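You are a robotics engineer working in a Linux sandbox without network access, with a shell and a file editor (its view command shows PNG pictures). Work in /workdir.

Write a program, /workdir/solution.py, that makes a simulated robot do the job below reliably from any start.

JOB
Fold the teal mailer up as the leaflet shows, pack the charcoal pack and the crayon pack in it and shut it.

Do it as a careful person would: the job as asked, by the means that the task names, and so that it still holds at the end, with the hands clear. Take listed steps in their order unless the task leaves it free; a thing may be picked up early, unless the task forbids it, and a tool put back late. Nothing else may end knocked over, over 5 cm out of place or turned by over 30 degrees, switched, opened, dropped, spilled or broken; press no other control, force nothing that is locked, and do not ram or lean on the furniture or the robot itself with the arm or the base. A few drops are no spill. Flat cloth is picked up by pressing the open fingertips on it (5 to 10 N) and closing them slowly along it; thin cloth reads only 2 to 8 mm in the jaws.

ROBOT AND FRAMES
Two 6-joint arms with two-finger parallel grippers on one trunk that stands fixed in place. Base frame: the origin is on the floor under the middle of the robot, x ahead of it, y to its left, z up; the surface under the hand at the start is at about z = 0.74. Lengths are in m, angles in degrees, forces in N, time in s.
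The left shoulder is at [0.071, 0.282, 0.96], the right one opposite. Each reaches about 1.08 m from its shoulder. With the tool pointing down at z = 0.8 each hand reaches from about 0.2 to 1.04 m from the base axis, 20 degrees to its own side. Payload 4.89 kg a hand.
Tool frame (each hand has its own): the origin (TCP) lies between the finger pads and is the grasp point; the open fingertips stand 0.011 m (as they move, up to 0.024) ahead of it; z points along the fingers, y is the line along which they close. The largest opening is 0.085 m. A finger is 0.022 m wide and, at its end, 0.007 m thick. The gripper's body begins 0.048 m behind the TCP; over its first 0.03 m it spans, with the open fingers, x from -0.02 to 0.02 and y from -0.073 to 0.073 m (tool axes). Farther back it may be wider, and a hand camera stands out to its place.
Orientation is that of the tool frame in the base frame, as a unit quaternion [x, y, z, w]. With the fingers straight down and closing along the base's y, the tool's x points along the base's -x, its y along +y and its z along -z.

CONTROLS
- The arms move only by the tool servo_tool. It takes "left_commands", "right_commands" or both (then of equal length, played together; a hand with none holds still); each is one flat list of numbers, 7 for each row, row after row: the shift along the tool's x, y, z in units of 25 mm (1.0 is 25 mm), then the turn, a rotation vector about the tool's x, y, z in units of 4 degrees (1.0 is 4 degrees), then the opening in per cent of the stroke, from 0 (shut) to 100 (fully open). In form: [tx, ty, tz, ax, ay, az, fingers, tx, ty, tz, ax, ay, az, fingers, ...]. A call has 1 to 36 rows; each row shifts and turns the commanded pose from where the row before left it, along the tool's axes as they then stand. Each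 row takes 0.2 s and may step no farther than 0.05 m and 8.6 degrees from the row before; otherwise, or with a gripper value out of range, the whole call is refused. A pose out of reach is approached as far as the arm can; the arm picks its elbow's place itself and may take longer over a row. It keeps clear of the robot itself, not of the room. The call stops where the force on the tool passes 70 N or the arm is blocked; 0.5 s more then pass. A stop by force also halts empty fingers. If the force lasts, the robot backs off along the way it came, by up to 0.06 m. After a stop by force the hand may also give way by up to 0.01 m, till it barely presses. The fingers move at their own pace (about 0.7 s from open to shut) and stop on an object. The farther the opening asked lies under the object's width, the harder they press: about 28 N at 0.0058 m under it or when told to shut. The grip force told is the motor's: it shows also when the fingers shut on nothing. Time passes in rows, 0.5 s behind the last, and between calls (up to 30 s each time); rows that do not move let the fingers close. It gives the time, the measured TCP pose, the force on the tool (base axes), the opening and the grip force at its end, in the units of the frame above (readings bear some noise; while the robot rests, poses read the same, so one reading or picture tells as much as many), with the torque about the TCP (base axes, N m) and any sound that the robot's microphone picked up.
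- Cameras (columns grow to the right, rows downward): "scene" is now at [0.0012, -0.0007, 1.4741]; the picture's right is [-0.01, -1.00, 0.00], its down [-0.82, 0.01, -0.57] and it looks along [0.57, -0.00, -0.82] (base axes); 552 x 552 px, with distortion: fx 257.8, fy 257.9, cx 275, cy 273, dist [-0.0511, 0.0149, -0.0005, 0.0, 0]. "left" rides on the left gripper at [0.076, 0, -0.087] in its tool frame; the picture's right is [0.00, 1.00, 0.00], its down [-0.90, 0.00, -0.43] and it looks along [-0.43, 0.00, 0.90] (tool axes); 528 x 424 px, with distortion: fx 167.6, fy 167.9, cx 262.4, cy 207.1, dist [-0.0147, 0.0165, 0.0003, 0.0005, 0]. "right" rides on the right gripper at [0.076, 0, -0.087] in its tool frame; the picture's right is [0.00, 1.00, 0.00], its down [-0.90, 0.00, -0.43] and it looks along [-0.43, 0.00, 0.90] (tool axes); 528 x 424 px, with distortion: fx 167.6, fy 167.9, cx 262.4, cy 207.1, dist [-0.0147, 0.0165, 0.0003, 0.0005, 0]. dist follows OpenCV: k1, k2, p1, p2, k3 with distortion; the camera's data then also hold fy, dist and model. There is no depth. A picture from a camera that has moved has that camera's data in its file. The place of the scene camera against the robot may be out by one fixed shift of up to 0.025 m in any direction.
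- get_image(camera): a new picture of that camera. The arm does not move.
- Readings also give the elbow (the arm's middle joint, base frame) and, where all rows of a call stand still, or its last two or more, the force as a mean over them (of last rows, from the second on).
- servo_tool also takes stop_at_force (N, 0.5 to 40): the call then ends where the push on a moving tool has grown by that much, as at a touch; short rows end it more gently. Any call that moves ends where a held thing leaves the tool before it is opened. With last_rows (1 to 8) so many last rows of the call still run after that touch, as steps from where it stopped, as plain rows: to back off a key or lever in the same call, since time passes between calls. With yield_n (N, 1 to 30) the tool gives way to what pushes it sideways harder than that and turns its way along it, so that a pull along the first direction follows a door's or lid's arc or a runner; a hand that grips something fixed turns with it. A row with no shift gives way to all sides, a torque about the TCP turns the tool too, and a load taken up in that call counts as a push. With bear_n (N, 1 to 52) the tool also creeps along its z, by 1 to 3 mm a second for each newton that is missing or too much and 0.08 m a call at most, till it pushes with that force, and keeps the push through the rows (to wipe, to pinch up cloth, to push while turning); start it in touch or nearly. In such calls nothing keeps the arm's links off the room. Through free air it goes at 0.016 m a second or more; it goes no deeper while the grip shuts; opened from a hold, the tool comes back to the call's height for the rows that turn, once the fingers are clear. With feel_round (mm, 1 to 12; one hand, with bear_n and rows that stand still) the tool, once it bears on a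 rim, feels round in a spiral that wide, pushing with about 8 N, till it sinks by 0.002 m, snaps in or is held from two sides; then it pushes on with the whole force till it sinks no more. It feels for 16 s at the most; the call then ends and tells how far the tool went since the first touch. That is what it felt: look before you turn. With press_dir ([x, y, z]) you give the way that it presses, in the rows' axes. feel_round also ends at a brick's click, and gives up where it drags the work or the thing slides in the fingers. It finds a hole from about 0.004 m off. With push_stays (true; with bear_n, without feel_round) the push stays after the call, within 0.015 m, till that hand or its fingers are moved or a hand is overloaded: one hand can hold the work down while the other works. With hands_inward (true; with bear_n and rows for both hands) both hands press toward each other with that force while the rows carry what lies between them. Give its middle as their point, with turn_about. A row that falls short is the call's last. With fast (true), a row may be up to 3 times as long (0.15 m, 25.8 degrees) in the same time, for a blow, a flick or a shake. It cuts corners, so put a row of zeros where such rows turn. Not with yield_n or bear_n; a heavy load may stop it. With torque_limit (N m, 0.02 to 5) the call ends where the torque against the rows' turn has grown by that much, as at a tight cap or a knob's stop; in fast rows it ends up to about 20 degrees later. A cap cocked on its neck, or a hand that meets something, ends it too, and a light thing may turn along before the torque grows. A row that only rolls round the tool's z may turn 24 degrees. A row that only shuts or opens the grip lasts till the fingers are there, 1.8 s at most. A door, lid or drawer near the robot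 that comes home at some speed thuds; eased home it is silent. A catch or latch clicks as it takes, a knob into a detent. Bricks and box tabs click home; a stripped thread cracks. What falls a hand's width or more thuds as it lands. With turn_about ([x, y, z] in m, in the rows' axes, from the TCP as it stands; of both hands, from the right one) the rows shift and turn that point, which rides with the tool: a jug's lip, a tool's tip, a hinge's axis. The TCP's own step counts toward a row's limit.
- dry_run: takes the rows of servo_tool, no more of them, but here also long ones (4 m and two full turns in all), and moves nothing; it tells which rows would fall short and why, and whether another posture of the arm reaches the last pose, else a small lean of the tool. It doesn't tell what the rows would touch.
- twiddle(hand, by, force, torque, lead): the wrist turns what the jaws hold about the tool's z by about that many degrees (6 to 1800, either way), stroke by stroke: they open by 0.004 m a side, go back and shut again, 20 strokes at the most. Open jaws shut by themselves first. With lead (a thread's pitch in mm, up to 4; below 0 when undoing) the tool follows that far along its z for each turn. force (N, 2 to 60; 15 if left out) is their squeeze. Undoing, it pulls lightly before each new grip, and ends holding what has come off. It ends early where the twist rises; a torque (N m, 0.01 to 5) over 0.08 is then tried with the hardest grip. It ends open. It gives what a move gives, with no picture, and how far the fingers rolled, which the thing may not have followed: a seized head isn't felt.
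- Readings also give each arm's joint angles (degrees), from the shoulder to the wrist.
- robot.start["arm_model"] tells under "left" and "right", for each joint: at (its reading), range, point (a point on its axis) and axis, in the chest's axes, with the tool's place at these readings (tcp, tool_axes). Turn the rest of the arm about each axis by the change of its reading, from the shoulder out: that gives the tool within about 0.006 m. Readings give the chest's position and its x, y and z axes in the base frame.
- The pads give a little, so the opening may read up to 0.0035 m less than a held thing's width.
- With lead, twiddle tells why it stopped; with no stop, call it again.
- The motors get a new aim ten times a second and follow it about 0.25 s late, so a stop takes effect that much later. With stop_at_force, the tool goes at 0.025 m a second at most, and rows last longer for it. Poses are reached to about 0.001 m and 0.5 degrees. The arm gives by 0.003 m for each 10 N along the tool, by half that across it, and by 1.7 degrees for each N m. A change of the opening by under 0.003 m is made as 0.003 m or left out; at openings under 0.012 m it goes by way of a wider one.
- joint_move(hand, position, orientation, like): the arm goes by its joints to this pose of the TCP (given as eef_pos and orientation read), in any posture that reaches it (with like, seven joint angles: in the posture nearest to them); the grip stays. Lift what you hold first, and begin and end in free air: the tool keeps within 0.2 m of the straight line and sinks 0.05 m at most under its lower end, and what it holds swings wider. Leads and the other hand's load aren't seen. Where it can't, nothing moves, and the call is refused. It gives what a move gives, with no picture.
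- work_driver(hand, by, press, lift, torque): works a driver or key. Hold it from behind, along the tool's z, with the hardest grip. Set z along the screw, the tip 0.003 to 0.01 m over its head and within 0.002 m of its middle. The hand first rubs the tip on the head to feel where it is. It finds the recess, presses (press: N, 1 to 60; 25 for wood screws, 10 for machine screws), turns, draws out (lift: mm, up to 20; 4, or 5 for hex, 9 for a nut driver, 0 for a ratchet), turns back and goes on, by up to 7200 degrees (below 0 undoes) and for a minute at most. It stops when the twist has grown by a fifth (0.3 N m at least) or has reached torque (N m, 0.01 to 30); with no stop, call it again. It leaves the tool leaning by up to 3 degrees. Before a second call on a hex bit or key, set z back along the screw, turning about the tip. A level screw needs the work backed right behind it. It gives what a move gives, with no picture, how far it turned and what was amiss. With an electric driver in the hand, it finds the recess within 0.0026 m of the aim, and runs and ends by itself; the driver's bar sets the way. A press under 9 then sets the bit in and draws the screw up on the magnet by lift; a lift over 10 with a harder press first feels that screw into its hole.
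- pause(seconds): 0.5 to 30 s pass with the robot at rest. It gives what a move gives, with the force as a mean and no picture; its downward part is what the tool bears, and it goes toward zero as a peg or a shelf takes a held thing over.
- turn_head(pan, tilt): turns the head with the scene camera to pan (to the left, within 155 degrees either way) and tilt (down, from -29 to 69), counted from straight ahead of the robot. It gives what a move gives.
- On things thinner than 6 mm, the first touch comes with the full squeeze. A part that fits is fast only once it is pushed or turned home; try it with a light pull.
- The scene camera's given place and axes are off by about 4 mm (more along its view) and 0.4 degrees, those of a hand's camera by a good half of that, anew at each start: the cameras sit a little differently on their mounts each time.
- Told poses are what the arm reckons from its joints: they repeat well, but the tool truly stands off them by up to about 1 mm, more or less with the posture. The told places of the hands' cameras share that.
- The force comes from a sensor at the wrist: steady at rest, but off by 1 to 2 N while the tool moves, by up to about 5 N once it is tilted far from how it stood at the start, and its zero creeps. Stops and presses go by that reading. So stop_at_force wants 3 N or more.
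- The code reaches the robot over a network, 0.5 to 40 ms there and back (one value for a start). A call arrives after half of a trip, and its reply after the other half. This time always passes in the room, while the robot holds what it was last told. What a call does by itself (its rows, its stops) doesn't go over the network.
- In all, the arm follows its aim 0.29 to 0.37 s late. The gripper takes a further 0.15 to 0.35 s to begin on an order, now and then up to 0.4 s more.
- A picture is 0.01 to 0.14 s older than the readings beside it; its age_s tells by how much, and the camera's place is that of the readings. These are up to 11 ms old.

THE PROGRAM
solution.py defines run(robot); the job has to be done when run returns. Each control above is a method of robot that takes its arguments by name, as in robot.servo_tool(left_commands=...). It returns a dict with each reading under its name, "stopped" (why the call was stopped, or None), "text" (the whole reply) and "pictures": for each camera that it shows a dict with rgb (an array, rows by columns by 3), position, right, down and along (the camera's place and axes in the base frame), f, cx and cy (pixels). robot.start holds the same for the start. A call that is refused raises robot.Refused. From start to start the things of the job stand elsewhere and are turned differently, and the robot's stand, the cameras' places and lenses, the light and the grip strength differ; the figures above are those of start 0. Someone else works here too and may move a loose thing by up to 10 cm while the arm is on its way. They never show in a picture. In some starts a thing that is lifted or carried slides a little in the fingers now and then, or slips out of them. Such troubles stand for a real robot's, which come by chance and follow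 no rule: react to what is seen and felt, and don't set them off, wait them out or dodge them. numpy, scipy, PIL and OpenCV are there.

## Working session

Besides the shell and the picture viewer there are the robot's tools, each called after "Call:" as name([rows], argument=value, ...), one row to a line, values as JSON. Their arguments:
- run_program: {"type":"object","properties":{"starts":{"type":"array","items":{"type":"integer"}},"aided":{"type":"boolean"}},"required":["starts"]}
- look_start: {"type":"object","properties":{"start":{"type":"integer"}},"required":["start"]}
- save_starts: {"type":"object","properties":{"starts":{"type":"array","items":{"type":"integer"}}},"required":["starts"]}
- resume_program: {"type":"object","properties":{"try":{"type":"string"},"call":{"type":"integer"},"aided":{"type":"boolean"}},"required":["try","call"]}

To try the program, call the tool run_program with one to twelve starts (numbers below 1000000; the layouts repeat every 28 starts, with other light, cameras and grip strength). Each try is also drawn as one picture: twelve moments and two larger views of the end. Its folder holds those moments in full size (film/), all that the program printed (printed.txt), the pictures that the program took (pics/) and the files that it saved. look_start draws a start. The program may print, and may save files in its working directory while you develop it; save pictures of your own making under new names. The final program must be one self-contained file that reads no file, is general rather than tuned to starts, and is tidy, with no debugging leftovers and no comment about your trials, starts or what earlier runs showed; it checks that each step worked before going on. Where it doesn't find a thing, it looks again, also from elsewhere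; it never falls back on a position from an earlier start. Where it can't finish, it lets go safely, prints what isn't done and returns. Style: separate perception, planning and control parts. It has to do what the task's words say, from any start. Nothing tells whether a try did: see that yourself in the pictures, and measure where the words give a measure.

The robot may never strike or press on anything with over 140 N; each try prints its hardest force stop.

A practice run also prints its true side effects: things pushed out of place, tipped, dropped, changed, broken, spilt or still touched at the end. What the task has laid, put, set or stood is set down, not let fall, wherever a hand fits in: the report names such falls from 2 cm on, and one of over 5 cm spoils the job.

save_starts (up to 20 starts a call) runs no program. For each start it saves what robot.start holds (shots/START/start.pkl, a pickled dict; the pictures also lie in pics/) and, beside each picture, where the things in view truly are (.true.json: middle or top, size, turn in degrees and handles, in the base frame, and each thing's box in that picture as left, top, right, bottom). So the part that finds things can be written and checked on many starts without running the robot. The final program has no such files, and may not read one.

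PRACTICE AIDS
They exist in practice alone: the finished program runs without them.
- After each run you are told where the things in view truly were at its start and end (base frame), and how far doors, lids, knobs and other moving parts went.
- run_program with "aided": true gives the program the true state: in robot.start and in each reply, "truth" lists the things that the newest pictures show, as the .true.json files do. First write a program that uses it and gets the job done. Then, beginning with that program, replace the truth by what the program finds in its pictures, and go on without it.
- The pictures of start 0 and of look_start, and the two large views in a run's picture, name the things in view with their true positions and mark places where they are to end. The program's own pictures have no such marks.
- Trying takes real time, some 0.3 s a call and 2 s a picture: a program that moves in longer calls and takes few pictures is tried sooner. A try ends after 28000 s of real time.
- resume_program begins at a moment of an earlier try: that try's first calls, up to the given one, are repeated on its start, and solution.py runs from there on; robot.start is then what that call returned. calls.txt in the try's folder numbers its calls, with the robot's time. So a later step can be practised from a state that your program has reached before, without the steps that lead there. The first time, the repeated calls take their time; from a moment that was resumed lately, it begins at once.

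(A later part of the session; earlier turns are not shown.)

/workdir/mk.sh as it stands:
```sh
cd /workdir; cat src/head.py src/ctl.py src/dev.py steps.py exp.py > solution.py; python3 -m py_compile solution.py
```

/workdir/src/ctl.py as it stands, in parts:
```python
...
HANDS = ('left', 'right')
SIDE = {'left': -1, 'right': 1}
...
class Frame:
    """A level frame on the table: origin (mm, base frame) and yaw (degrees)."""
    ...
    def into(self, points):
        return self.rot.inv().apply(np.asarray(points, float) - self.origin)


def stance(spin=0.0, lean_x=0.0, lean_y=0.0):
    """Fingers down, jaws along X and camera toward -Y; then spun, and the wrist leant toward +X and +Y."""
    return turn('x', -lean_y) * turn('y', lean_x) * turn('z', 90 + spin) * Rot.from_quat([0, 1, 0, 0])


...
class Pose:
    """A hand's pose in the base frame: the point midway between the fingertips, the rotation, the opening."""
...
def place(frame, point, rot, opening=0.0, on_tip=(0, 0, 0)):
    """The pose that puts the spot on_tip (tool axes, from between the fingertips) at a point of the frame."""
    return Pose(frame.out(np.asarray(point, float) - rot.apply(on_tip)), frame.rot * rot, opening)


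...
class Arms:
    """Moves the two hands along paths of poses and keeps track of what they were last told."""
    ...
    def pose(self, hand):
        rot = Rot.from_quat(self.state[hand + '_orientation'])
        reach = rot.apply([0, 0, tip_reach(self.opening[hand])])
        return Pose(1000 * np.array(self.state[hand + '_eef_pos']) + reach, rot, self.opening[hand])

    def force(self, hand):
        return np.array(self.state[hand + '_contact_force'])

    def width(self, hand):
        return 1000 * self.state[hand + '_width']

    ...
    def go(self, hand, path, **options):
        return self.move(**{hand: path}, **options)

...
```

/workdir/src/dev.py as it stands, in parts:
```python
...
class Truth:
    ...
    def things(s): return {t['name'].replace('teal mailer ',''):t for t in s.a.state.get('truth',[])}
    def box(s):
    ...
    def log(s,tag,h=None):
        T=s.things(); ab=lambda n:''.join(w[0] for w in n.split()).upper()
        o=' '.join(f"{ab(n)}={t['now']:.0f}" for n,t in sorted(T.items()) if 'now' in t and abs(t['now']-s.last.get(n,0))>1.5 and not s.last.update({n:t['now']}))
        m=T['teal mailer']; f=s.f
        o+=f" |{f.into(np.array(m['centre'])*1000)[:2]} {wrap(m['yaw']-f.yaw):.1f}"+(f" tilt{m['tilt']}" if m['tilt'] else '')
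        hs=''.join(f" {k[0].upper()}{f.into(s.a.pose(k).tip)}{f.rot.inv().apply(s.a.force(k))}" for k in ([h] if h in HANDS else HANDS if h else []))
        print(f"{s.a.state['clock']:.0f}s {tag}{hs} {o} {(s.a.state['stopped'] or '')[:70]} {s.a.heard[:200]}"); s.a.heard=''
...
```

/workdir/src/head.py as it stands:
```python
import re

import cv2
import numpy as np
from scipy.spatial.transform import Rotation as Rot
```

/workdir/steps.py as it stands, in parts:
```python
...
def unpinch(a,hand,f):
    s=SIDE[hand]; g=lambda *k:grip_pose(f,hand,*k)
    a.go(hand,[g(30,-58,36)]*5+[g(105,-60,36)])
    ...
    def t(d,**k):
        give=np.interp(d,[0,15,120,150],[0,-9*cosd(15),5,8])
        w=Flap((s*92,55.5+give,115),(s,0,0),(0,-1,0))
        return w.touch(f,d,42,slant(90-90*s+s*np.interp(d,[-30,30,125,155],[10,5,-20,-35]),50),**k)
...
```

```bash
cd /workdir; cat steps.py; echo ------; cat exp.py
```

```text
EDGE=391
DOWN=vec(0,0,-1)
def hold(a,hand,f,point,rot,n=40,T=None):
    p=place(f,point,rot)
    a.go(hand,[p.shifted([0,0,25]),p.shifted([0,0,1.5])],speed=30)
    a.bear(hand,[a.aim[hand]]*3,n,DOWN,push_stays=True)
    F=a.force(hand)*[1,1,0]
    if np.linalg.norm(F)>4:
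        a.bear(hand,[a.aim[hand].shifted(F/3.3)]*2,n,DOWN,push_stays=True)
    if T: T.log('hold',hand)
def unhold(a,hand,up=25):
    a.go(hand,[a.aim[hand].shifted([0,0,up+12])])
def position(a,T,behind,X=100,Y=20,up=25):
    goal=Frame([EDGE+behind,0,740],-90)
    for k in range(2):
        f=T.box()
        if np.linalg.norm(goal.origin-f.origin)<3 and abs(goal.yaw-f.yaw)<1: break
        def at(fr,z): return {h:place(fr,(SIDE[h]*X,Y,z),stance()) for h in HANDS}
        a.move(**{h:[at(f,up)[h],at(f,3.5)[h]] for h in HANDS})
        n=int(np.linalg.norm(goal.origin-f.origin)/8)+2
        fr=[Frame(f.origin+(goal.origin-f.origin)*i/n,f.yaw+(goal.yaw-f.yaw)*i/n) for i in range(n+1)]
        fr=[fr[0]]*4+fr+[fr[-1]]
        a.move(**{h:[at(x,3.5)[h] for x in fr] for h in HANDS},bear_n=12)
        a.move(**at(goal,up)); print(goal.into(T.box().origin),T.f.yaw,a.heard)
def crease(a,T,hand,n=28,rows=30):
    a.bear(hand,[a.aim[hand]]*(rows//2),n,DOWN,push_stays=True); T.log('press',hand)
    a.bear(hand,[a.aim[hand]]*(rows//2),n,DOWN); T.log('press',hand)
    a.go(hand,a.aim[hand].shifted([0,0,18]),speed=10); T.log('ease',hand)
def back(a,T):
    f=T.box(); R=slant(25,60); A=stance(0,-15)
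    ax=f.rot.apply(turn('z',25).apply([1,0,0]))
    under=place(f,(62,243,13),R)
    a.move(left=[place(f,(-45,-104,30),A)]*2+[place(f,(-45,-104,7),A)],right=[place(f,(130,200,80),stance(-30,20)),under.shifted(ax*60+[0,0,40]),under.shifted(ax*60)])
    a.go('left',place(f,(-45,-104,-5),A),speed=4); T.log('seesaw','left')
    a.go('right',under,speed=15)
    a.go('left',[place(f,(-45,-104,z),A) for z in (-2,1,5,40)])
    hold(a,'left',f,(-30,15,5.5),stance(0,-15,-15))
    lid=Flap((62,54,1.5),(0,1,0),(0,0,1))
    a.go('right',[lid.touch(f,d,189,R) for d in [*range(10,101,10),90,75,60,45]],speed=25); T.log('45','both')
    unhold(a,'left')
    hold(a,'left',f,(-157,0,7),stance(0,-35,0),T=T)
    V=slant(25,5)
    a.go('right',[lid.touch(f,d,189,R) for d in range(50,131,10)]+[lid.touch(f,132,150,R),lid.touch(f,132,100,slant(25,35)),lid.touch(f,132,56,V),lid.touch(f,136,54,V)],speed=25); T.log('136','both')
    crease(a,T,'right')
    a.go('right',[lid.touch(f,128,56,V),lid.touch(f,128,100,slant(25,35)),lid.touch(f,125,189,R)]+[lid.touch(f,d,189,R) for d in (110,95,80,72)]+[lid.touch(f,72,189,R).shifted(f.rot.apply([130,0,30]))],speed=30); T.log('rel','both')
    unhold(a,'left',60)
def front(a,T):
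    f=T.box(); X=70
    R=stance(0,0,-24); e=lambda y,z:place(f,(X,y,z),R,0,(-11,0,0))
    A=stance(0,-20,-8)
    a.move(left=[place(f,(-150,-10,90),A),place(f,(-40,20,60),A)],right=[place(f,(230,0,150),stance(-30,20)),place(f,(120,-110,60),stance()),e(-128,10)])
    hold(a,'left',f,(-40,21,6.5),A,T=T)
    wall=Flap((X,-54,1.5),(0,-1,0),(0,0,1))
    w=lambda d:wall.touch(f,d,np.interp(d,[100,135],[48,53]),stance(0,0,np.interp(d,[80,130],[-24,0])))
    def ramp(d,back): return e(-54-63*cosd(d)+back*sind(24),63*sind(d)-back*cosd(24))
    a.go('right',[e(-124,0),e(-113,-27)],speed=25); T.log('under','right')
    a.go('right',[ramp(0,30),ramp(15,25),ramp(30,20),ramp(45,15)]+[w(d) for d in (62,75,90,105,120,136)],speed=9); T.log('136','right')
    crease(a,T,'right')
    a.go('right',[w(d) for d in (120,100,80,70)]+[w(70).shifted([0,0,60])],speed=20); T.log('rel','right')
def ears(a,T,hand,walls=(88,88)):
    f=T.f; s=SIDE[hand]
    for e,th in zip((1,-1),walls):
        wall=Flap((s*100,e*54,1.5),(0,e,0),(0,0,1))
        ear=Flap(wall.point(th,20),(s,0,0),wall.normal(th))
        az=lambda d:np.interp(d,[-30,30,125],[10,0,-20] if e>0 else [-10,0,0])
        t=lambda d,**k:ear.touch(f,d,32,slant(90-90*s+s*az(d),50),**k)
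        p=t(-30,gap=8); out=f.rot.apply([s,0,0])
        a.go(hand,[p.shifted(out*50+[0,0,60]),p.shifted(out*40+[0,0,5]),p]); T.log('at',hand)
        a.go(hand,[t(d) for d in (-20,0,15,30,45)],speed=9); T.log('45',hand)
        a.go(hand,[t(d) for d in (60,75,90)],speed=9); T.log('90',hand)
        a.go(hand,[t(d) for d in (105,118,128)+(128,)*8],speed=9); T.log('128',hand)
        a.go(hand,[t(d) for d in (110,85,60)]+[t(60).shifted(out*45)],speed=20); T.log('rel',hand)
def side_under(a,T,hand,goal):
    f=T.box(); s=SIDE[hand]; other=HANDS[s<0]
    G=stance(-s*90,-s*5); g=lambda fr,z=30,y=-54,op=0:place(fr,(-s*25,y,z),G,op)
    a.move(**{other:[place(f,(-s*150,-30,120),stance(-s*45),40),g(f,95,-66,44),g(f,30,-64,44)],hand:[place(f,(s*200,0,110),stance(0,s*20))]}); T.log('astride',other)
    a.go(other,[g(f,30,-60,20),g(f,30,-56,8),g(f),g(f),g(f)]); T.log('pinch',other); print(a.width(other),a.state[other+'_gripper_force'])
    p=place(goal,(s*218,-20,4),stance(0,s*45)); out=goal.rot.apply([s,0,0])
    a.move(**{other:[g(f,40),g(goal,40),g(goal,62)],hand:[p.shifted(out*45+[0,0,70]),p.shifted(out*45+[0,0,30]),p.shifted(out*45+[0,0,10])]},speed=20); T.f=goal; T.log('lifted','both')
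    for n in ('left inner wall','right inner wall'): print(n,T.things().get(n,{}).get('handles'))
    a.go(hand,p.shifted([0,0,8]),speed=15); T.log('under',hand)
    a.go(other,[g(goal,35),g(goal,30),g(goal,30)],speed=10); T.log('down','both')
def side_roll(a,T,hand):
    f=T.f; s=SIDE[hand]
    chain=Flap((s*103.3,-10,1.5),(s,0,0),(0,0,1))
    c=lambda d,r=118,**k:chain.touch(f,d,r,stance(0,s*np.interp(d,[30,100],[45,15])),**k)
    a.go(hand,[c(d) for d in (15,30,45)],speed=15); T.log('45',hand)
    a.go(hand,[c(d) for d in (60,75)],speed=15); T.log('75',hand)
    a.go(hand,[c(d) for d in (90,90)],speed=15); T.log('90',hand)
    inner=Flap((s*96,0,67),(s,0,0),(0,0,1))
    for d,r,lean,op in ((100,52,15,0),(115,52,12,0),(130,50,10,20),(150,48,5,45),(170,46,0,65),(190,44,0,70)):
        a.go(hand,[inner.touch(f,d,r,stance(0,s*lean),op,s)]*2,speed=8); T.log(d,hand)
def roll_pose(f,s,d,r,xo):
    inner=Flap((s*96.6,0,66),(s,0,0),(0,0,1)); R=stance()
    pad=s*f.into(inner.touch(f,d,r,R,0,s).tip)[0]
    return inner.touch(f,d,r,R,xo-pad,s)
def dwell(a,hand,seconds):
    a.go(hand,[a.aim[hand]]*int(seconds*5))
def grip_pose(fr,hand,z=30,y=-54,op=0,x=25,roll=0,lean=5):
    s=SIDE[hand]
    p=vec(s*x,y,z); R=stance(s*90,s*lean)
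    if roll:
        Q=turn('y',s*roll); c=vec(s*235,0,0); p=c+Q.apply(p-c); R=Q*R
    return place(fr,p,R,op)
def pinch(a,T,hand,f,lean=8,out=5):
    s=SIDE[hand]; g=lambda *k:grip_pose(f,hand,*k,lean=out)
    a.go(hand,[place(f,(s*60,-30,125),stance(s*45),30),g(100,-54-lean,44),g(30,-54-lean,44)])
    a.go(hand,[g(30,-54-lean*.6,20),g(30,-54-lean*.2,8),g(),g(),g(),g()]); T.log('pinch',hand); print(a.width(hand),a.state[hand+'_gripper_force'])
def unpinch(a,hand,f):
    s=SIDE[hand]; g=lambda *k:grip_pose(f,hand,*k)
    a.go(hand,[g(30,-58,36)]*5+[g(105,-60,36)])
def back_ear(a,T,hand,f,th=86,top=152):
    s=SIDE[hand]
    wall=Flap((s*100,54,1.5),(0,1,0),(0,0,1))
    ear=Flap(wall.point(th,15),(s,0,0),wall.normal(th))
    t=lambda d,**k:ear.touch(f,d,35,slant(90-90*s+s*np.interp(d,[-30,30,125,155],[10,0,-20,-35]),np.interp(d,[110,155],[50,42])),**k)
    p=t(-30,gap=8); out=f.rot.apply([s,0,0])
    a.go(hand,[p.shifted(out*50+[0,0,60]),p.shifted(out*40+[0,0,5]),p]); T.log('at',hand)
    a.go(hand,[t(d) for d in (-20,0,15,30,45)],speed=9); T.log('45',hand)
    a.go(hand,[t(d) for d in (60,75,90,105,120)],speed=9); T.log('120',hand)
    a.go(hand,[t(d) for d in (135,top)+(top,)*18],speed=9); T.log(top,hand)
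    a.go(hand,[t(d) for d in (135,110,85,70)]+[t(70).shifted(out*45+[0,0,20])],speed=20); T.log('rel',hand)
def front_ear(a,T,hand,f,top=152):
    s=SIDE[hand]
    ear=Flap((s*100,-54,25),(s,0,0),(0,1,0))
    t=lambda d,**k:ear.touch(f,d,np.interp(d,[60,120],[28,34]),stance(0,s*25),**k)
    p=t(-15,gap=8); out=f.rot.apply([s,0,0])
    a.go(hand,[place(f,(s*185,-20,60),stance(0,s*30)),p.shifted(out*50+[0,0,20]),p]); T.log('at',hand)
    a.go(hand,[t(d) for d in (0,15,30,45)],speed=9); T.log('45',hand)
    a.go(hand,[t(d) for d in (60,75,90,105,120)],speed=9); T.log('120',hand)
    a.go(hand,[t(d) for d in (135,top)+(top,)*18],speed=9); T.log(top,hand)
    a.go(hand,[t(d) for d in (135,110,85,70)]+[t(70).shifted(out*45+[0,0,60])],speed=20); T.log('rel',hand)
def side_up(a,T,hand,f):
    s=SIDE[hand]; other=HANDS[s<0]; out=f.rot.apply([s,0,0])
    p=place(f,(s*216,-10,8),stance(0,s*45))
    a.move(**{other:[grip_pose(f,other,31),grip_pose(f,other,33,roll=6)],hand:[p.shifted(out*50+[0,0,60]),p.shifted(out*45+[0,0,5])]},speed=20); T.log('lifted','both')
    for n in ('left inner wall','right inner wall'):
        if n in T.things(): print(n,f.into(1000*np.array(T.things()[n]['centre'])))
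    a.go(hand,p,speed=15); T.log('under',hand)
    chain=Flap((s*103.3,-10,1.5),(s,0,0),(0,0,1))
    c=lambda d,r=116,**k:chain.touch(f,d,r,stance(0,s*np.interp(d,[30,100],[45,15])),**k)
    a.move(**{other:[grip_pose(f,other,30)],hand:[c(12)]},speed=10); T.log('down','both')
    a.go(hand,[c(d) for d in (20,30,45)],speed=15); T.log('45',hand)
    a.go(hand,[c(d) for d in (60,75)],speed=15); T.log('75',hand)
    a.go(hand,[c(d) for d in (90,90)],speed=15); T.log('90',hand)
    inner=Flap((s*96,0,67),(s,0,0),(0,0,1))
    for d,r,lean,op in ((100,52,15,0),(115,52,12,0),(130,50,10,20),(150,48,5,45),(170,46,0,65),(190,44,0,70)):
        a.go(hand,[inner.touch(f,d,r,stance(0,s*lean),op,s)]*2,speed=8); T.log(d,hand)
def side_lock(a,T,hand,f):
    s=SIDE[hand]
    a.go(hand,[roll_pose(f,s,d,r,xo) for d,r,xo in ((205,42,115),(220,40,110),(235,40,107),(245,40,105.5),(255,40,105),(262,40,105)) for k in range(2)],speed=8); T.log(262,hand)
    R=stance(0,0,-38)
    a.go(hand,[place(f,(s*100,24,24),R,15.5)]+[place(f,(s*100,24,22),R,8)]*3); T.log('lean','both')
    a.go(hand,[place(f,(s*100,24,0),R,8)]*4,speed=3); T.log('press',hand)
    a.go(hand,[place(f,(s*100,24,18),R,8),place(f,(s*100,24,20),R,30)]+[place(f,(s*100,24,20),R,30)]*2+[place(f,(s*100,-10,95),R,30)]); T.log('up','both')
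def wing(a,T,hand,f,top=160):
    s=SIDE[hand]
    def t(d,**k):
        give=np.interp(d,[0,15,120,150],[0,-9*cosd(15),5,8])
        w=Flap((s*92,55.5+give,115),(s,0,0),(0,-1,0))
        return w.touch(f,d,42,slant(90-90*s+s*np.interp(d,[-30,30,125,155],[10,5,-20,-35]),50),**k)
    p=t(-10,gap=8); out=f.rot.apply([s,0,0])
    a.go(hand,[place(f,(s*200,20,125),slant(90-90*s,35,s*40)),p.shifted(out*50),p]); T.log('at',hand)
    for ds in ((0,15),(30,45),(60,75),(90,105),(120,135),(150,top)+(top,)*18):
        if a.go(hand,[t(d) for d in ds],speed=10) or np.linalg.norm(a.force(hand))>12: T.log('jam',hand); raise SystemExit
        T.log(ds[1],hand)
    a.go(hand,[t(d) for d in (145,120,95,75)]+[t(75).shifted(out*50)],speed=20); T.log('rel',hand)
def tuck_pose(f,hand,phi,theta,op=0,r=20):
    s=SIDE[hand]; psi=theta-phi
    return place(f,(s*32,55+104.6*sind(phi)-r*sind(psi),64.5+104.6*cosd(phi)+r*cosd(psi)),stance(s*90,0,-psi),op)
def tuck(a,T,hand,f):
    s=SIDE[hand]; t=lambda *k:tuck_pose(f,hand,*k)
    a.go(hand,[place(f,(s*170,20,240),stance(s*45),50),t(0,0,50,75),t(0,0,50)]); T.log('astride',hand)
    a.go(hand,[t(0,0,20),t(0,0,8)]+[t(0,0)]*4); T.log('clamp',hand); print(a.width(hand))
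    for p,q in ((15,15),(35,35),(55,55),(55,90),(55,105),(55,120)):
        a.go(hand,[t(p,q)],speed=8); T.log((p,q),'both')
        if np.linalg.norm(a.force(hand))>15: raise SystemExit
    a.go(hand,[t(55,135)]*18,speed=8); T.log(135,hand)
    a.go(hand,[t(45,110),t(30,80)]+[t(30,80,30)]*4+[t(30,80,30,85)],speed=15); T.log('rel',hand)
def lid_pose(f,hand,L,theta=None,a=30,b=30,lean=0,op=85):
    s=SIDE[hand]; C=vec(54-104.6*sind(L),64.5+104.6*cosd(L))
    P1=C+a*vec(sind(L),-cosd(L))+1.5*vec(cosd(L),sind(L))
    if theta is None:
        if L+lean<0: P1[0]=C[0]+2
        P2=P1-op*vec(cosd(lean),-sind(lean))
    else:
        A=L+theta; P2=C+b*vec(-sind(A),cosd(A))+1.5*vec(cosd(A),sind(A))
        op=np.linalg.norm(P1-P2); lean=np.degrees(np.arctan2(P2[1]-P1[1],P1[0]-P2[0]))
    return place(f,(s*25,*(P1+P2)/2),stance(s*90,s*5,lean),op)
def shut(a,T,hand,f,rest=-27):
    s=SIDE[hand]; other=HANDS[s<0]; p=lambda *k,**kw:lid_pose(f,hand,*k,**kw)
    R=stance(-s*90,-s*20)
    a.go(other,place(f,(-s*112,-15,95),R))
    hold(a,other,f,(-s*109,-15,68),R,n=15,T=T)
    a.go(hand,[p(rest-14,a=14).shifted([0,0,70]),p(rest-14,a=14)]); T.log('behind',hand)
    a.go(hand,[p(L,a=14) for L in (rest,-15,0)],speed=10); T.log(0,'both')
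    if a.force(other)[2]<8: raise SystemExit
    a.go(hand,[p(15,a=22),p(30,a=30,lean=12,op=75)],speed=10); T.log(30,'both')
    for L,th in ((35,75),(42,95),(48,114),(55,114),(62,114),(68,112)):
        a.go(hand,[p(L,th)]*2,speed=8); T.log((L,th),hand)
        if np.linalg.norm(a.force(hand))>20: raise SystemExit
    a.go(hand,[p(68,lean=-20,op=55),p(68,lean=-10,op=70)],speed=10); T.log('open',hand)
    for L in (78,86,90,93,96):
        a.go(hand,[p(L,lean=-10,op=70,a=22)]*2,speed=6); T.log(L,hand)
    a.go(hand,[p(96,lean=-10,op=70,a=22)]*15); T.log('dwell',hand)
    a.go(hand,[p(80,lean=-10,op=70,a=22),a.aim[hand].shifted([0,0,90])],speed=8); T.log('off',hand)
------
def pack(a,T,hand,f,name,half,zs,tilt):
    s=SIDE[hand]; t=T.things().get(name) or {'charcoal pack':{'centre':[.652,.329,.748],'yaw':64},'crayon pack':{'centre':[.484,-.329,.748],'yaw':147}}[name]
    yaw=-90+(t['yaw']+90+90)%180-90; c=np.array(t['centre'])*1000; P=Frame([c[0],c[1],740],yaw)
    off=s*30 if tilt else 0; R=stance(s*90); w=2*half
    g=lambda z,op:place(P,(off,0,z),R,op)
    a.go(hand,[Pose(a.aim[hand].tip*[1,1,0]+[0,0,990],a.aim[hand].rot,80),g(150,80),g(40,80),g(5,70)])
    a.go(hand,[g(5,w+4)]+[g(5,w-6)]*4); print(a.width(hand),a.state[hand+'_gripper_force'])
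    Q=stance(s*90,-s*tilt); h=lambda z,op=w-6:place(f,(off,0,z),Q,op)
    a.go(hand,[g(20,w-6),g(95,w-6),h(95),h(45)],speed=25); T.log('over',hand); print(f.into(1000*np.array(T.things()[name]['centre'])),T.things()[name])
    for z in zs:
        a.go(hand,[h(z)]*2,speed=4); T.log(z,hand); print('  ',f.into(1000*np.array(T.things()[name]['centre'])),T.things()[name]['tilt'])
        if a.force(hand)[2]>6: break
    a.go(hand,[h(z+2,w+4)]*4); T.log('open',hand); print('  ',a.width(hand),f.into(1000*np.array(T.things()[name]['centre'])),T.things()[name]['tilt'])
    a.go(hand,[h(60,w+4),h(110,w+4),place(f,(s*220,-20,150),R,w+4)],speed=15); T.log('out',hand)
def run(robot):
    a=Arms(robot); T=Truth(a); f=T.box(); a.opening={'left':0,'right':30}; a.aim={h:a.pose(h) for h in HANDS}; a.pressed.add('left')
    a.go('right',[place(f,(40,0,250),stance(90,5),85),place(f,(250,0,250),stance(90,5),85)])
    unpinch(a,'left',f); f=T.box()
    pack(a,T,'left',f,'charcoal pack',22.5,(28,24,21,18,15,12,9),4)
    pack(a,T,'right',f,'crayon pack',26,(32,28,25,23),0)
```

```bash
cd /workdir; ls runs/043_start0 runs/043_start0/film; cat runs/043_start0/printed.txt | tail -20; tail -12 runs/043_start0/calls.txt | cut -c1-250; cat montage.py kin.py lib0.py
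```

```text
runs/043_start0:
calls.txt
film
film.png
printed.txt
solution.py

runs/043_start0/film:
00_342s.png
01_342s.png
02_342s.png
03_363s.png
04_363s.png
05_363s.png
06_363s.png
07_363s.png
08_363s.png
09_363s.png
10_363s.png
11_363s.png
44.4 20.3
363s over L[-29.   -0.1  45.4][ 0.1 -0.6  3. ] BW=90 FW=90 LFE=90 LIW=89 LOW=90 LWT=90 L=-25 RBE=90 RFE=90 RIW=88 RLW=91 ROW=90 RWT=91 TF=75 |[142.9 -33.9] -13.2  
Traceback (most recent call last):
  File "solution.py", line 463, in run
    pack(a,T,'left',f,'charcoal pack',22.5,(28,24,21,18,15,12,9),4)
    ~~~~^^^^^^^^^^^^^^^^^^^^^^^^^^^^^^^^^^^^^^^^^^^^^^^^^^^^^^^^^^^
  File "solution.py", line 453, in pack
    a.go(hand,[g(20,w-6),g(95,w-6),h(95),h(45)],speed=25); T.log('over',hand); print(f.into(1000*np.array(T.things()[name]['centre'])),T.things()[name])
                                                                                                          ~~~~~~~~~~^^^^^^
KeyError: 'charcoal pack'
150 332.0 s servo_tool
151 333.7 s servo_tool
152 335.4 s servo_tool
153 336.5 s servo_tool
154 337.6 s servo_tool
155 342.1 s servo_tool
156 346.2 s servo_tool
157 349.5 s servo_tool
158 351.8 s servo_tool
159 356.8 s servo_tool
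160 358.5 s servo_tool
161 363.2 s servo_tool
import pickle,numpy as np,cv2
from lib0 import *
tiles=[]
for n in range(28):
    s=pickle.load(open(f'shots/{n}/start.pkl','rb')); c=s['pictures']['scene']
    xs=np.arange(1.35,0.25,-0.005); ys=np.arange(0.8,-0.8,-0.005)
    X,Y=np.meshgrid(xs,ys,indexing='ij'); uv=proj(c,np.c_[X.ravel(),Y.ravel(),np.full(X.size,.74)]).reshape(*X.shape,2).astype('f4')
    im=cv2.remap(c['rgb'],uv[...,0],uv[...,1],cv2.INTER_LINEAR).copy()
    for x in (.4,.6,.8,1.0): cv2.line(im,(150,int((1.35-x)/.005)),(170,int((1.35-x)/.005)),(255,255,0))
    cv2.putText(im,str(n),(4,20),0,.6,(255,255,255),2); tiles.append(im)
M=np.vstack([np.hstack(tiles[i*4:i*4+4]) for i in range(7)]); cv2.imwrite('v/a.png',M[...,::-1]); print(M.shape)
s=pickle.load(open('shots/0/start.pkl','rb')); print(s['arm_model']['right'])
import pickle
exec(open('/workdir/src/head.py').read()+open('/workdir/src/ctl.py').read())
from scipy.optimize import least_squares
S=pickle.load(open('/workdir/shots/0/start.pkl','rb')); np.set_printoptions(precision=0,suppress=True,linewidth=200)
IDX=[0,1,3,4,5,6]
def fk(hand,q):
    m=S['arm_model'][hand]; R=Rot.identity(); t=np.zeros(3); pts=[]
    for i,x in zip(IDX,q):
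        p=R.apply(1000*np.array(m['point'][i]))+t; ax=R.apply(m['axis'][i]); Q=Rot.from_rotvec(ax/np.linalg.norm(ax)*(x-m['at'][i]),degrees=True)
        R=Q*R; t=Q.apply(t-p)+p; pts.append(p+[0,0,960])
    return R.apply(1000*np.array(m['tcp']))+t+[0,0,960], R*Rot.from_matrix(np.array(m['tool_axes']).T), pts
def ik(hand,pose,q0=None):
    if q0 is None: q0=[S['arm_model'][hand]['at'][i] for i in IDX]
    def r(q):
        p,R,_=fk(hand,q); return np.r_[p-pose.tcp,200*(R.inv()*pose.rot).as_rotvec()]
    s=least_squares(r,q0); return s.x,np.abs(s.fun).max()
def follow(hand,poses,q=None,n=4):
    if q is None: q,_=ik(hand,poses[0])
    for a,b in zip(poses,poses[1:]):
        for k in range(n): q,e=ik(hand,a.toward(b,(k+1)/n),q)
    return q,e
def show(hand,poses,tag=''):
    q,e=follow(hand,[poses[0]]+poses); p,R,pts=fk(hand,q); wc=p-R.apply([0,0,242])
    print(tag,'q',q,'err %.1f'%e,'elbow',pts[2],'w1',pts[3],'w2',pts[4],'centre',wc)
import numpy as np, cv2, pickle
from scipy.spatial.transform import Rotation as Rot
def proj(cam,P):
    P=np.atleast_2d(P)-cam['position']
    x=P@cam['right']/(P@cam['along']); y=P@cam['down']/(P@cam['along'])
    k1,k2,p1,p2,k3=cam['dist']; r=x*x+y*y; d=1+k1*r+k2*r*r+k3*r**3
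    xd=x*d+2*p1*x*y+p2*(r+2*x*x); yd=y*d+p1*(r+2*y*y)+2*p2*x*y
    return np.c_[cam['f']*xd+cam['cx'],cam['fy']*yd+cam['cy']]
def ray(cam,uv):
    K=np.array([[cam['f'],0,cam['cx']],[0,cam['fy'],cam['cy']],[0,0,1.]])
    n=cv2.undistortPoints(np.array(uv,float).reshape(-1,1,2),K,np.array(cam['dist'],float)).reshape(-1,2)
    return n[:,:1]*cam['right']+n[:,1:]*cam['down']+cam['along']
def onz(cam,uv,z):
    d=ray(cam,uv); return cam['position']+d*((z-cam['position'][2])/d[:,2:])
```

View /workdir/runs/043_start0/film.png

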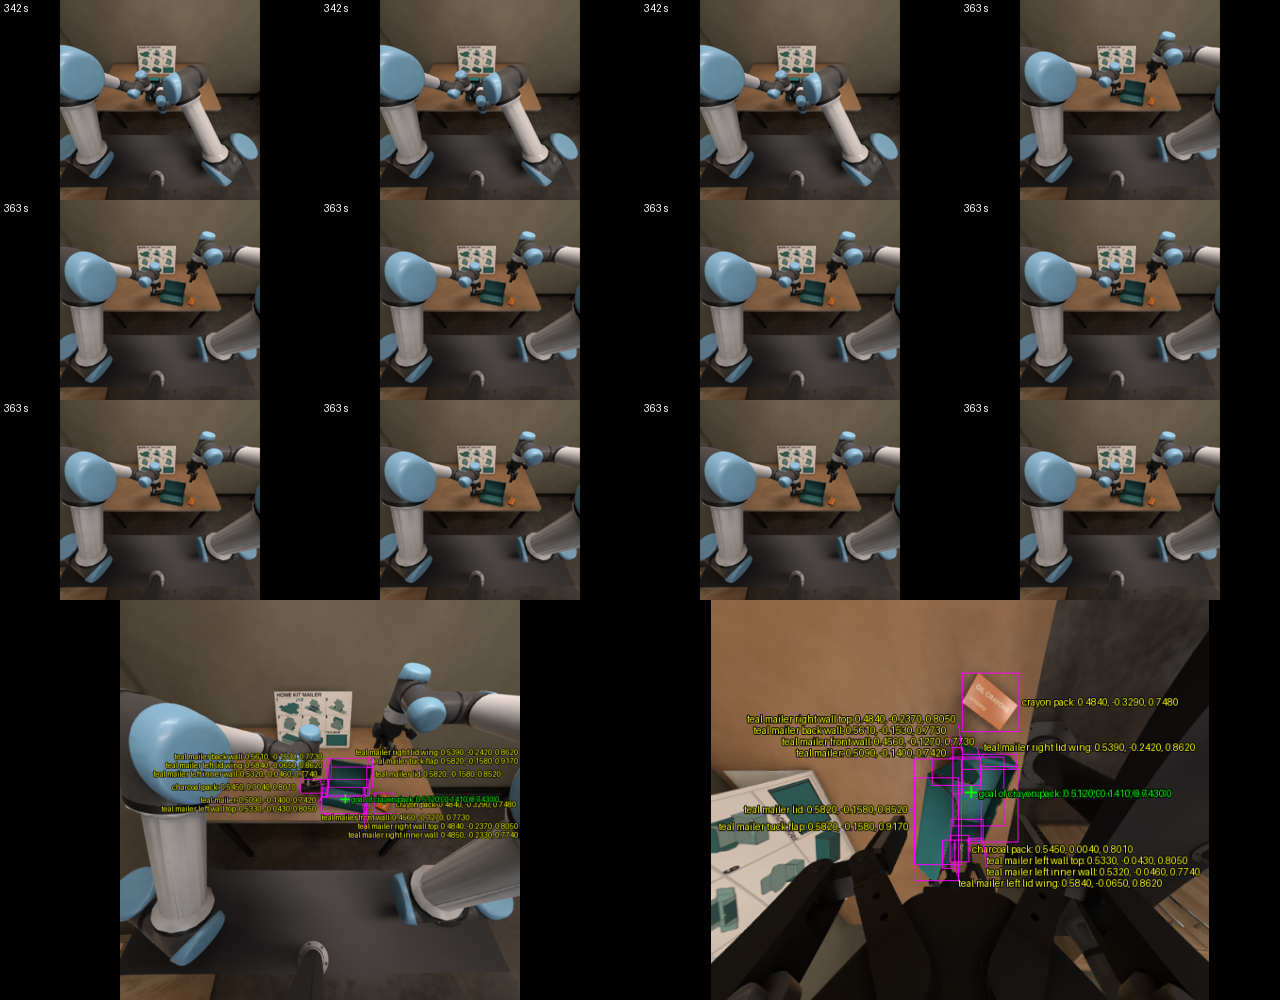

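```bash
cd /workdir; sed -n '/^def run/,$p' runs/040_start0/solution.py; cat runs/040_start0/printed.txt | cut -c1-220; sed -n '128,157p' runs/040_start0/calls.txt | tr '\n' ';'; sed -n '/^def run/,$p' runs/042_start0/solution.py; cat runs/042_start0/printed.txt | cut -c1-220
```

```text
def run(robot):
    a=Arms(robot); T=Truth(a); f=T.box(); a.opening={'left':0,'right':0}; a.aim={h:a.pose(h) for h in HANDS}; a.pressed.add('right')
    unpinch(a,'right',f)
    a.move(right=[place(f,(190,-30,130),stance(45,10))],left=place(f,(-170,-50,125),stance(-20,-10))); T.log('off')
    f=T.box(); pinch(a,T,'left',f,lean=1,out=15)
    a.bear('left',[a.aim['left']]*4,12,DOWN,push_stays=True); T.log('bear','left')
    a.go('right',[place(f,(190,-30,130),stance(0,10))])
    wing(a,T,'right',f)
    a.go('right',[place(f,(190,0,200),stance(-20,20))])
    tuck(a,T,'right',f)
    print({n:t['now'] for n,t in T.things().items() if 'now' in t})
292s off FW=89 LFE=90 LIW=89 LLW=93 LOW=90 LWT=91 RFE=90 RIW=88 ROW=90 RWT=92 |[-0.4  0.2] -0.2  
298s pinch L[-25.1 -53.5  30.2][-0.6 -0.   0.5] BW=89 |[-0.4  0.2] -0.2  
2.9 23.6
300s bear L[-25.1 -53.3  30.1][-2.7 -3.  12.8]  |[-0.4  0.2] -0.2  
305s at R[130.8  79.  115.2][-2.7 -1.1  3.3]  |[-0.4  0.2] -0.2  
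306s 15 R[135.3  46.8 115.6][-2.6  0.3  3.9] BW=91 FW=91 L=6 RLW=12 |[-0.4  0.2] -0.2 tilt1  
308s 45 R[130.6  28.8 115.1][-0.9 -0.   3.1] RLW=33 |[0.6 0.3] -0.2 tilt2  
309s 75 R[114.3  16.8 115.7][-0.2 -0.   3.6] RLW=67 |[0.6 0.3] -0.2 tilt2  
311s 105 R[ 90.2  15.3 115.7][-0.2 -1.6  4.3] L=2 RLW=108 |[-0.5  1.2] -0.2 tilt1  
312s 135 R[ 70.7  24.8 115.6][ 0.2 -2.5  4.1] L=-1 RLW=137 |[-0.5  1.2] -0.2  
317s 160 R[ 56.5  38.2 115.8][-0.2 -3.2  4.4] BW=89 L=-3 RLW=159 |[-0.5  1.2] 0.8  
319s rel R[163.1  15.9 115.6][-2.3 -2.1  4. ] RLW=91 |[-0.5  1.2] 0.8  
326s astride R[ 31.8  54.4 189.9][-0.5 -0.3  0.4]  |[-0.5  1.2] -0.2  
329s clamp R[ 31.8  54.8 189.4][-0.1 -0.1  0.5] L=1 |[-0.5  1.2] -0.2  
2.9
330s (15, 15) L[-24.7 -52.6  29.9][-2.   0.4 11.1] R[ 31.8  80.9 186.9][ 0.4 -2.7  4. ] BW=86 L=-8 TF=10 |[-0.5  1.2] -0.2  
332s (35, 35) L[-24.7 -52.6  29.9][-1.4  0.7 10.8] R[ 31.6 114.6 174.4][-2.6 -0.6  9.8] BW=85 L=-25 TF=29 |[-0.5  1.2] -0.2  
334s (55, 55) L[-24.7 -52.6  29.9][-1.1  0.1 11.7] R[ 31.7 141.3 148.3][-2.5  1.7  6.8] BW=88 L=-50 TF=52 |[-0.5  1.2] -0.2  
335s (55, 90) L[-24.7 -52.7  29.8][-2.4  0.3 11.4] R[ 31.7 130.  143.8][2.7 0.7 7.1] TF=88 |[-0.5  1.2] -0.2  
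336s (55, 105) L[-24.7 -52.7  29.8][-1.6  0.5 11. ] R[ 31.9 126.  139.9][ 1.7 -0.2  8.1] TF=103 |[-0.5  1.2] -0.2  
338s (55, 120) L[-24.7 -52.7  29.8][-1.8  0.2 11.4] R[ 31.7 123.2 135.3][ 2.3 -1.   7.8] TF=118 |[-0.5  1.2] -0.2  
342s 135 R[ 30.7 121.5 131.4][-4.8  0.7  9.8] RFE=91 TF=133 |[-2.5  3.2] -0.2  the right forearm leant on something, up to 31 N
346s rel R[ 32.7  42.1 210.1][ 1.7 -1.4  2.1] BW=91 FW=90 L=-27 RFE=90 TF=76 |[-0.5  2.2] -0.2  the right forearm leant on something, up to 25 N
{'front wall': 89.5, 'left front ear': 89.5, 'tuck flap': 75.6, 'left inner wall': 89.1, 'left wall top': 90.2, 'left outer wall': 89.6, 'back wall': 90.8, 'right lid wing': 91.1, 'lid': -27.3, 'right front ear': 89.5, '
128 277.6 s servo_tool;129 279.1 s servo_tool;130 284.0 s servo_tool;131 286.3 s servo_tool;132 288.4 s servo_tool;133 292.2 s servo_tool;134 295.4 s servo_tool;135 298.0 s servo_tool;136 299.5 s servo_tool;137 301.4 s servo_tool;138 304.9 s servo_tool;139 306.4 s servo_tool;140 307.7 s servo_tool;141 309.2 s servo_tool;142 310.7 s servo_tool;143 312.2 s servo_tool;144 317.1 s servo_tool;145 319.4 s servo_tool;146 322.3 s servo_tool;147 326.4 s servo_tool;148 328.9 s servo_tool;149 330.4 s servo_tool;150 332.0 s servo_tool;151 333.7 s servo_tool;152 335.4 s servo_tool;153 336.5 s servo_tool;154 337.6 s servo_tool;155 342.1 s servo_tool;156 346.2 s servo_tool;def run(robot):
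    a=Arms(robot); T=Truth(a); f=T.box(); a.opening={'left':0,'right':30}; a.aim={h:a.pose(h) for h in HANDS}; a.pressed.add('left')
    a.go('right',place(f,(40,70,250),stance(90,5),85))
    unpinch(a,'left',f); f=T.box()
    shut(a,T,'right',f)
    unhold(a,'left',60); robot.pause(seconds=10); a.go('right',a.aim['right']); T.log('end')
    print({n:t['now'] for n,t in T.things().items() if 'now' in t}); robot.get_image(camera='left')
355s hold L[-109.  -15.   63.][-0.6  1.8 15.5] BW=91 FW=90 LFE=90 LIW=89 LOW=90 LWT=90 L=-27 RFE=90 RIW=88 RLW=91 ROW=90 RWT=91 TF=76 |[0.4 0.2] -0.2  
357s behind R[ 24.3  81.6 132.3][-0.3 -0.5  2.2] RBE=90 |[0.4 0.2] -0.2  
359s 0 L[-109.   -15.3   62.9][-1.4  1.2 15.4] R[ 24.7  13.6 155.8][0.1 0.8 1. ] L=-3 |[ 0.4 -1.8] -1.2  
362s 30 L[-109.   -15.5   62.8][-0.9  0.7 15.2] R[ 24.4 -18.6 139.2][-0.4  1.6  2.4] L=25 |[ 0.4 -1.8] -1.2  
363s (35, 75) R[ 24.4 -11.3 135.3][-0.1  1.1  1.6] L=27 TF=88 |[ 1.5 -5.8] -3.2  
364s (42, 95) R[ 24.2 -16.5 123. ][-0.9 -0.4  3.5] L=34 TF=105 |[ 1.5 -6.8] -3.2  
367s (48, 114) R[ 23.6 -17.7 112.7][0.4 0.1 5.5] L=40 TF=123 |[ 1.5 -6.8] -3.2  
368s (55, 114) R[ 23.5 -23.3 104.7][-2.1 -1.3  6.5] L=47 |[ 1.5 -6.8] -3.2  
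369s (62, 114) R[ 23.7 -27.3  95. ][-2.5 -2.7  5.8] L=55 |[ 1.5 -6.8] -3.2  
371s (68, 112) R[ 23.7 -30.3  86.2][ 0.8 -4.6  6.5] L=62 |[ 1.5 -6.8] -3.2  
372s open R[ 24.  -49.2  89.6][-0.3  2.3  3.9] L=60 TF=106 |[ 2.5 -8.8] -4.2  
374s 78 R[ 24.2 -60.6  78.8][-0.   1.9  3.5] L=72 TF=103 |[  3.6 -11.8] -6.2  
375s 86 R[ 24.2 -63.5  67.7][-0.6 -0.8  4. ] L=82 TF=97 |[  3.6 -11.8] -6.2  
376s 90 R[ 24.1 -64.2  62.3][-0.1 -0.2  4. ] L=87 TF=93 |[  3.6 -11.8] -6.2  
377s 93 R[ 24.2 -64.1  57. ][-0.1 -0.9  3.9] L=91 TF=88 |[  3.6 -11.8] -6.2  
378s 96 R[ 23.9 -62.7  55.7][ 0.6 -0.5 10.2]  |[  3.6 -11.8] -6.2  
382s dwell R[ 23.9 -62.7  55.7][ 0.7 -0.1 10.3]  |[  3.6 -11.8] -6.2  
385s off R[ 24.8 -62.7 141.7][ 0.2 -0.4  1. ]  |[  3.6 -11.8] -6.2  
398s end  |[  3.6 -11.8] -6.2  
{'left wall top': 90.2, 'lid': 91.4, 'left outer wall': 89.6, 'left inner wall': 89.1, 'left front ear': 89.5, 'right wall top': 90.9, 'front wall': 89.3, 'tuck flap': 88.2, 'right lid wing': 91.0, 'right front ear': 89.
```

```bash
cd /workdir; cat > exp.py <<'EOF'
def pack(a,T,hand,f,name,half,zs,tilt):
    s=SIDE[hand]; t={'charcoal pack':{'centre':[.652,.329,.748],'yaw':64},'crayon pack':{'centre':[.484,-.329,.748],'yaw':147}}[name]
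    def where():
        k=T.things().get(name)
        if k: print('  ',f.into(1000*np.array(k['centre'])),k['tilt'],k['yaw'])
    yaw=-90+(t['yaw']+90+90)%180-90; c=np.array(t['centre'])*1000; P=Frame([c[0],c[1],740],yaw)
    off=s*30 if tilt else 0; R=stance(s*90); w=2*half
    g=lambda z,op:place(P,(off,0,z),R,op)
    a.go(hand,[Pose(a.aim[hand].tip*[1,1,0]+[0,0,990],a.aim[hand].rot,40),g(200,80),g(40,80),g(7,70)]); T.log('at',hand)
    a.go(hand,[g(7,w+4)]+[g(7,w-6)]*4); print(a.width(hand),a.state[hand+'_gripper_force'])
    Q=stance(s*90,-s*tilt); h=lambda z,op=w-6,y=0,x=0:place(f,(off+x,y,z),Q,op)
    a.go(hand,[g(20,w-6),g(130,w-6),h(130,y=-50,x=s*200),h(130,y=-50)],speed=25); T.log('front',hand); where()
    a.go(hand,[h(95,y=-10),h(85,y=0),h(45)],speed=15); T.log('over',hand); where()
    for z in zs:
        a.go(hand,[h(z)]*2,speed=4); T.log(z,hand); where()
        if a.force(hand)[2]>6: break
    a.go(hand,[h(z+2,w+4)]*4); T.log('open',hand); print('  ',a.width(hand)); where()
    a.go(hand,[h(70,w+4),h(130,w+4,y=-50),h(140,w+4,y=-50,x=s*220)],speed=15); T.log('out',hand); where()
def run(robot):
    a=Arms(robot); T=Truth(a); f=T.box(); a.opening={'left':0,'right':30}; a.aim={h:a.pose(h) for h in HANDS}; a.pressed.add('left')
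    a.go('right',[place(f,(40,0,250),stance(90,5),85),place(f,(250,0,250),stance(90,5),85)])
    unpinch(a,'left',f); f=T.box(); T.log('unpinched')
    pack(a,T,'left',f,'charcoal pack',22.5,(28,24,21,18,15,12,9),0)
    pack(a,T,'right',f,'crayon pack',26,(36,32,28,25,23),0)
    robot.get_image(camera='scene')
EOF
bash mk.sh
```

```text
(no output)
```

Call:
resume_program(try="040_start0", call=156, aided=true)

```text
start 0: the program ran to its end; ended at 413 s after 25 calls; force stops 0; side effects: none; picture: runs/044_start0/film.png
truly, at the start (base frame, m): teal mailer middle [0.58, -0.016, 0.741], turned -84.0 degrees; charcoal pack middle [0.652, 0.329, 0.748], turned 64.0 degrees; teal mailer inside top [0.584, -0.016, 0.743], turned -84.0 degrees; crayon pack middle [0.484, -0.329, 0.748], turned 147.0 degrees; teal mailer right inner wall middle [0.602, -0.219, 0.741], turned to 0.0 degrees (shut 90.0, open 0.0); teal mailer right wall top middle [0.598, -0.185, 0.741], turned to 0.0 degrees (shut 90.0, open 0.0); teal mailer right front ear middle [0.51, -0.148, 0.741], turned to -0.0 degrees (shut 90.0, open 0.0); teal mailer right outer wall middle [0.595, -0.15, 0.741], turned to -0.0 degrees (shut 90.0, open 0.0); teal mailer left inner wall middle [0.559, 0.187, 0.741], turned to 0.0 degrees (shut 90.0, open 0.0); teal mailer left lid wing middle [0.737, 0.116, 0.741], turned to 0.0 degrees (shut 90.0, open 0.0); teal mailer left back ear middle [0.651, 0.116, 0.741], turned to 0.0 degrees (shut 90.0, open 0.0); teal mailer left wall top middle [0.563, 0.153, 0.741], turned to 0.0 degrees (shut 90.0, open 0.0); teal mailer right back ear middle [0.677, -0.13, 0.741], turned to 0.0 degrees (shut 90.0, open 0.0); teal mailer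 left outer wall middle [0.566, 0.118, 0.741], turned to -0.0 degrees (shut 90.0, open 0.0); teal mailer front wall middle [0.496, -0.025, 0.741], turned to 0.0 degrees (shut 90.0, open 0.0); teal mailer right lid wing middle [0.761, -0.113, 0.741], turned to 0.0 degrees (shut 90.0, open 0.0)
truly, at the end (base frame, m): teal mailer middle [0.545, 0.005, 0.741], turned -92.0 degrees; charcoal pack middle [0.546, 0.004, 0.751], turned 89.0 degrees; teal mailer inside top [0.549, 0.005, 0.743], turned -92.0 degrees; crayon pack middle [0.546, 0.003, 0.768], turned 88.0 degrees; teal mailer left wall top middle [0.548, 0.105, 0.805], turned to 89.5 degrees (shut 90.0, open 0.0); teal mailer right wall top middle [0.541, -0.095, 0.805], turned to 90.0 degrees (shut 90.0, open 0.0); teal mailer left lid wing middle [0.606, 0.094, 0.862], turned to 92.5 degrees (shut 90.0, open 0.0); teal mailer right lid wing middle [0.6, -0.088, 0.862], turned to 90.9 degrees (shut 90.0, open 0.0); teal mailer left front ear middle [0.517, 0.106, 0.772], turned to 89.5 degrees (shut 90.0, open 0.0); teal mailer right front ear middle [0.511, -0.094, 0.772], turned to 89.5 degrees (shut 90.0, open 0.0); teal mailer left outer wall middle [0.548, 0.109, 0.773], turned to 89.6 degrees (shut 90.0, open 0.0); teal mailer right outer wall middle [0.541, -0.098, 0.773], turned to 89.6 degrees (shut 90.0, open 0.0); teal mailer left inner wall middle [0.548, 0.101, 0.774], turned to 89.8 degrees (shut 90.0, open 0.0); teal mailer right inner wall middle [0.541, -0.091, 0.774], turned to 89.3 degrees (shut 90.0, open 0.0); teal mailer front wall middle [0.49, 0.007, 0.773], turned to 89.2 degrees (shut 90.0, open 0.0); teal mailer tuck flap middle [0.627, 0.002, 0.917], turned to 74.3 degrees (shut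 90.0, open 0.0)
truly, parts that move: teal mailer right inner wall turns from 90 (shut) to 0 (open) degrees: 0 at the start, 0 to 89.3 on the way, 89.3 at the end; teal mailer right wall top turns from 90 (shut) to 0 (open) degrees: 0 at the start, 0 to 91 on the way, 90 at the end; teal mailer right front ear turns from 90 (shut) to 0 (open) degrees: -0 at the start, -0 to 89.5 on the way, 89.5 at the end; teal mailer right outer wall turns from 90 (shut) to 0 (open) degrees: -0 at the start, -0 to 89.6 on the way, 89.6 at the end; teal mailer left inner wall turns from 90 (shut) to 0 (open) degrees: 0 at the start, 0 to 89.8 on the way, 89.8 at the end; teal mailer left lid wing turns from 90 (shut) to 0 (open) degrees: 0 at the start, 0 to 92.5 on the way, 92.5 at the end; teal mailer left back ear turns from 90 (shut) to 0 (open) degrees: 0 at the start, 0 to 0 on the way, 0 at the end; teal mailer left wall top turns from 90 (shut) to 0 (open) degrees: 0 at the start, 0 to 90.2 on the way, 89.5 at the end
352s unpinched BW=91 FW=90 LFE=90 LIW=89 LOW=90 LWT=90 L=-27 RFE=90 RIW=88 RLW=91 ROW=90 RWT=91 TF=76 |[0.4 0.2] -0.2  
357s at L[-327.9  103.     5.5][-0.5 -0.3  0.1] RBE=90 |[0.4 0.2] -0.2  
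44.4 20.8
364s front L[ -0.6 -50.  129.5][-0.2 -0.4 -1.1]  |[0.4 0.2] -0.2  
366s over L[-0.3 -0.2 44.1][-0.2 -0.2 -0.1]  |[0.4 0.2] -0.2  
368s 28 L[-0.2  0.  27.8][-0.5  0.1  0.2]  |[0.4 0.2] -0.2  
369s 24 L[-0.2 -0.1 23.6][-0.3 -0.4  0.3]  |[0.4 0.2] -0.2  
370s 21 L[-0.5 -0.2 20.3][-0.7 -0.   0. ]  |[0.4 0.2] -0.2  
371s 18 L[-0.3 -0.1 17.6][-0.6 -1.   0.5]  |[0.4 0.2] -0.2 tilt1  
372s 15 L[-0.   0.2 15.9][-0.4 -0.4  3.3]  |[0.4 0.2] -0.2  
374s 12 L[ 0.1 -0.  13.1][-1.  -1.5  4.5] BW=88 |[0.4 0.2] -0.2  
375s 9 L[ 0.3  0.2 11.4][-0.9 -1.2  4.9]  |[0.4 0.2] -0.2  
382s open L[ 0.6 -0.3 11.4][-0.6 -1.3  4.4] BW=87 FW=87 |[ 0.4 -0.8] -0.2  
   46.9
387s out L[-220.4  -49.2  140.8][-0.4 -0.3 -1. ] BW=89 FW=89 |[-1.5 -3.8] -0.2  
392s at R[332.1 -56.9   7.2][ 0.  -0.4  0.3]  |[-1.5 -3.8] -0.2  
51.9 27.1
399s front R[ -0.3 -50.1 129.5][-0.3 -0.5 -0.7]  |[-1.5 -3.8] -0.2  
   [  0.1 -50.8 125. ] 0 89.0
401s over R[ 0.3  0.2 44.4][-0.4 -0.3  0.1]  |[-1.5 -3.8] -0.2  
   [ 1.4 -0.8 40. ] 0 89.0
403s 36 R[-0.2 -0.  35.6][-0.2 -0.2 -0.2]  |[-1.5 -3.8] -0.2  
   [ 1.4 -0.8 31. ] 0 89.0
404s 32 R[ 0.1 -0.1 32.9][-0.6 -0.4  2.5]  |[-1.5 -3.8] -0.2  
   [ 1.4 -0.8 29. ] 0 89.0
405s 28 R[ 0.1  0.1 32.5][ 0.6 -2.2 11.5]  |[-1.5 -3.8] -0.2  
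   [ 0.4  0.2 28. ] 0 89.0
408s open R[-0.3 -0.  29.3][-0.1  0.4  0.2]  |[-2.6  0.2] -1.2  
   56.300000000000004
   [-0.6  2.2 28. ] 0 88.0
413s out R[220.2 -50.2 140.3][ 0.2 -0.5  0.3]  |[-2.6  0.2] -1.2  
   [-0.6  1.2 28. ] 0 88.0
```

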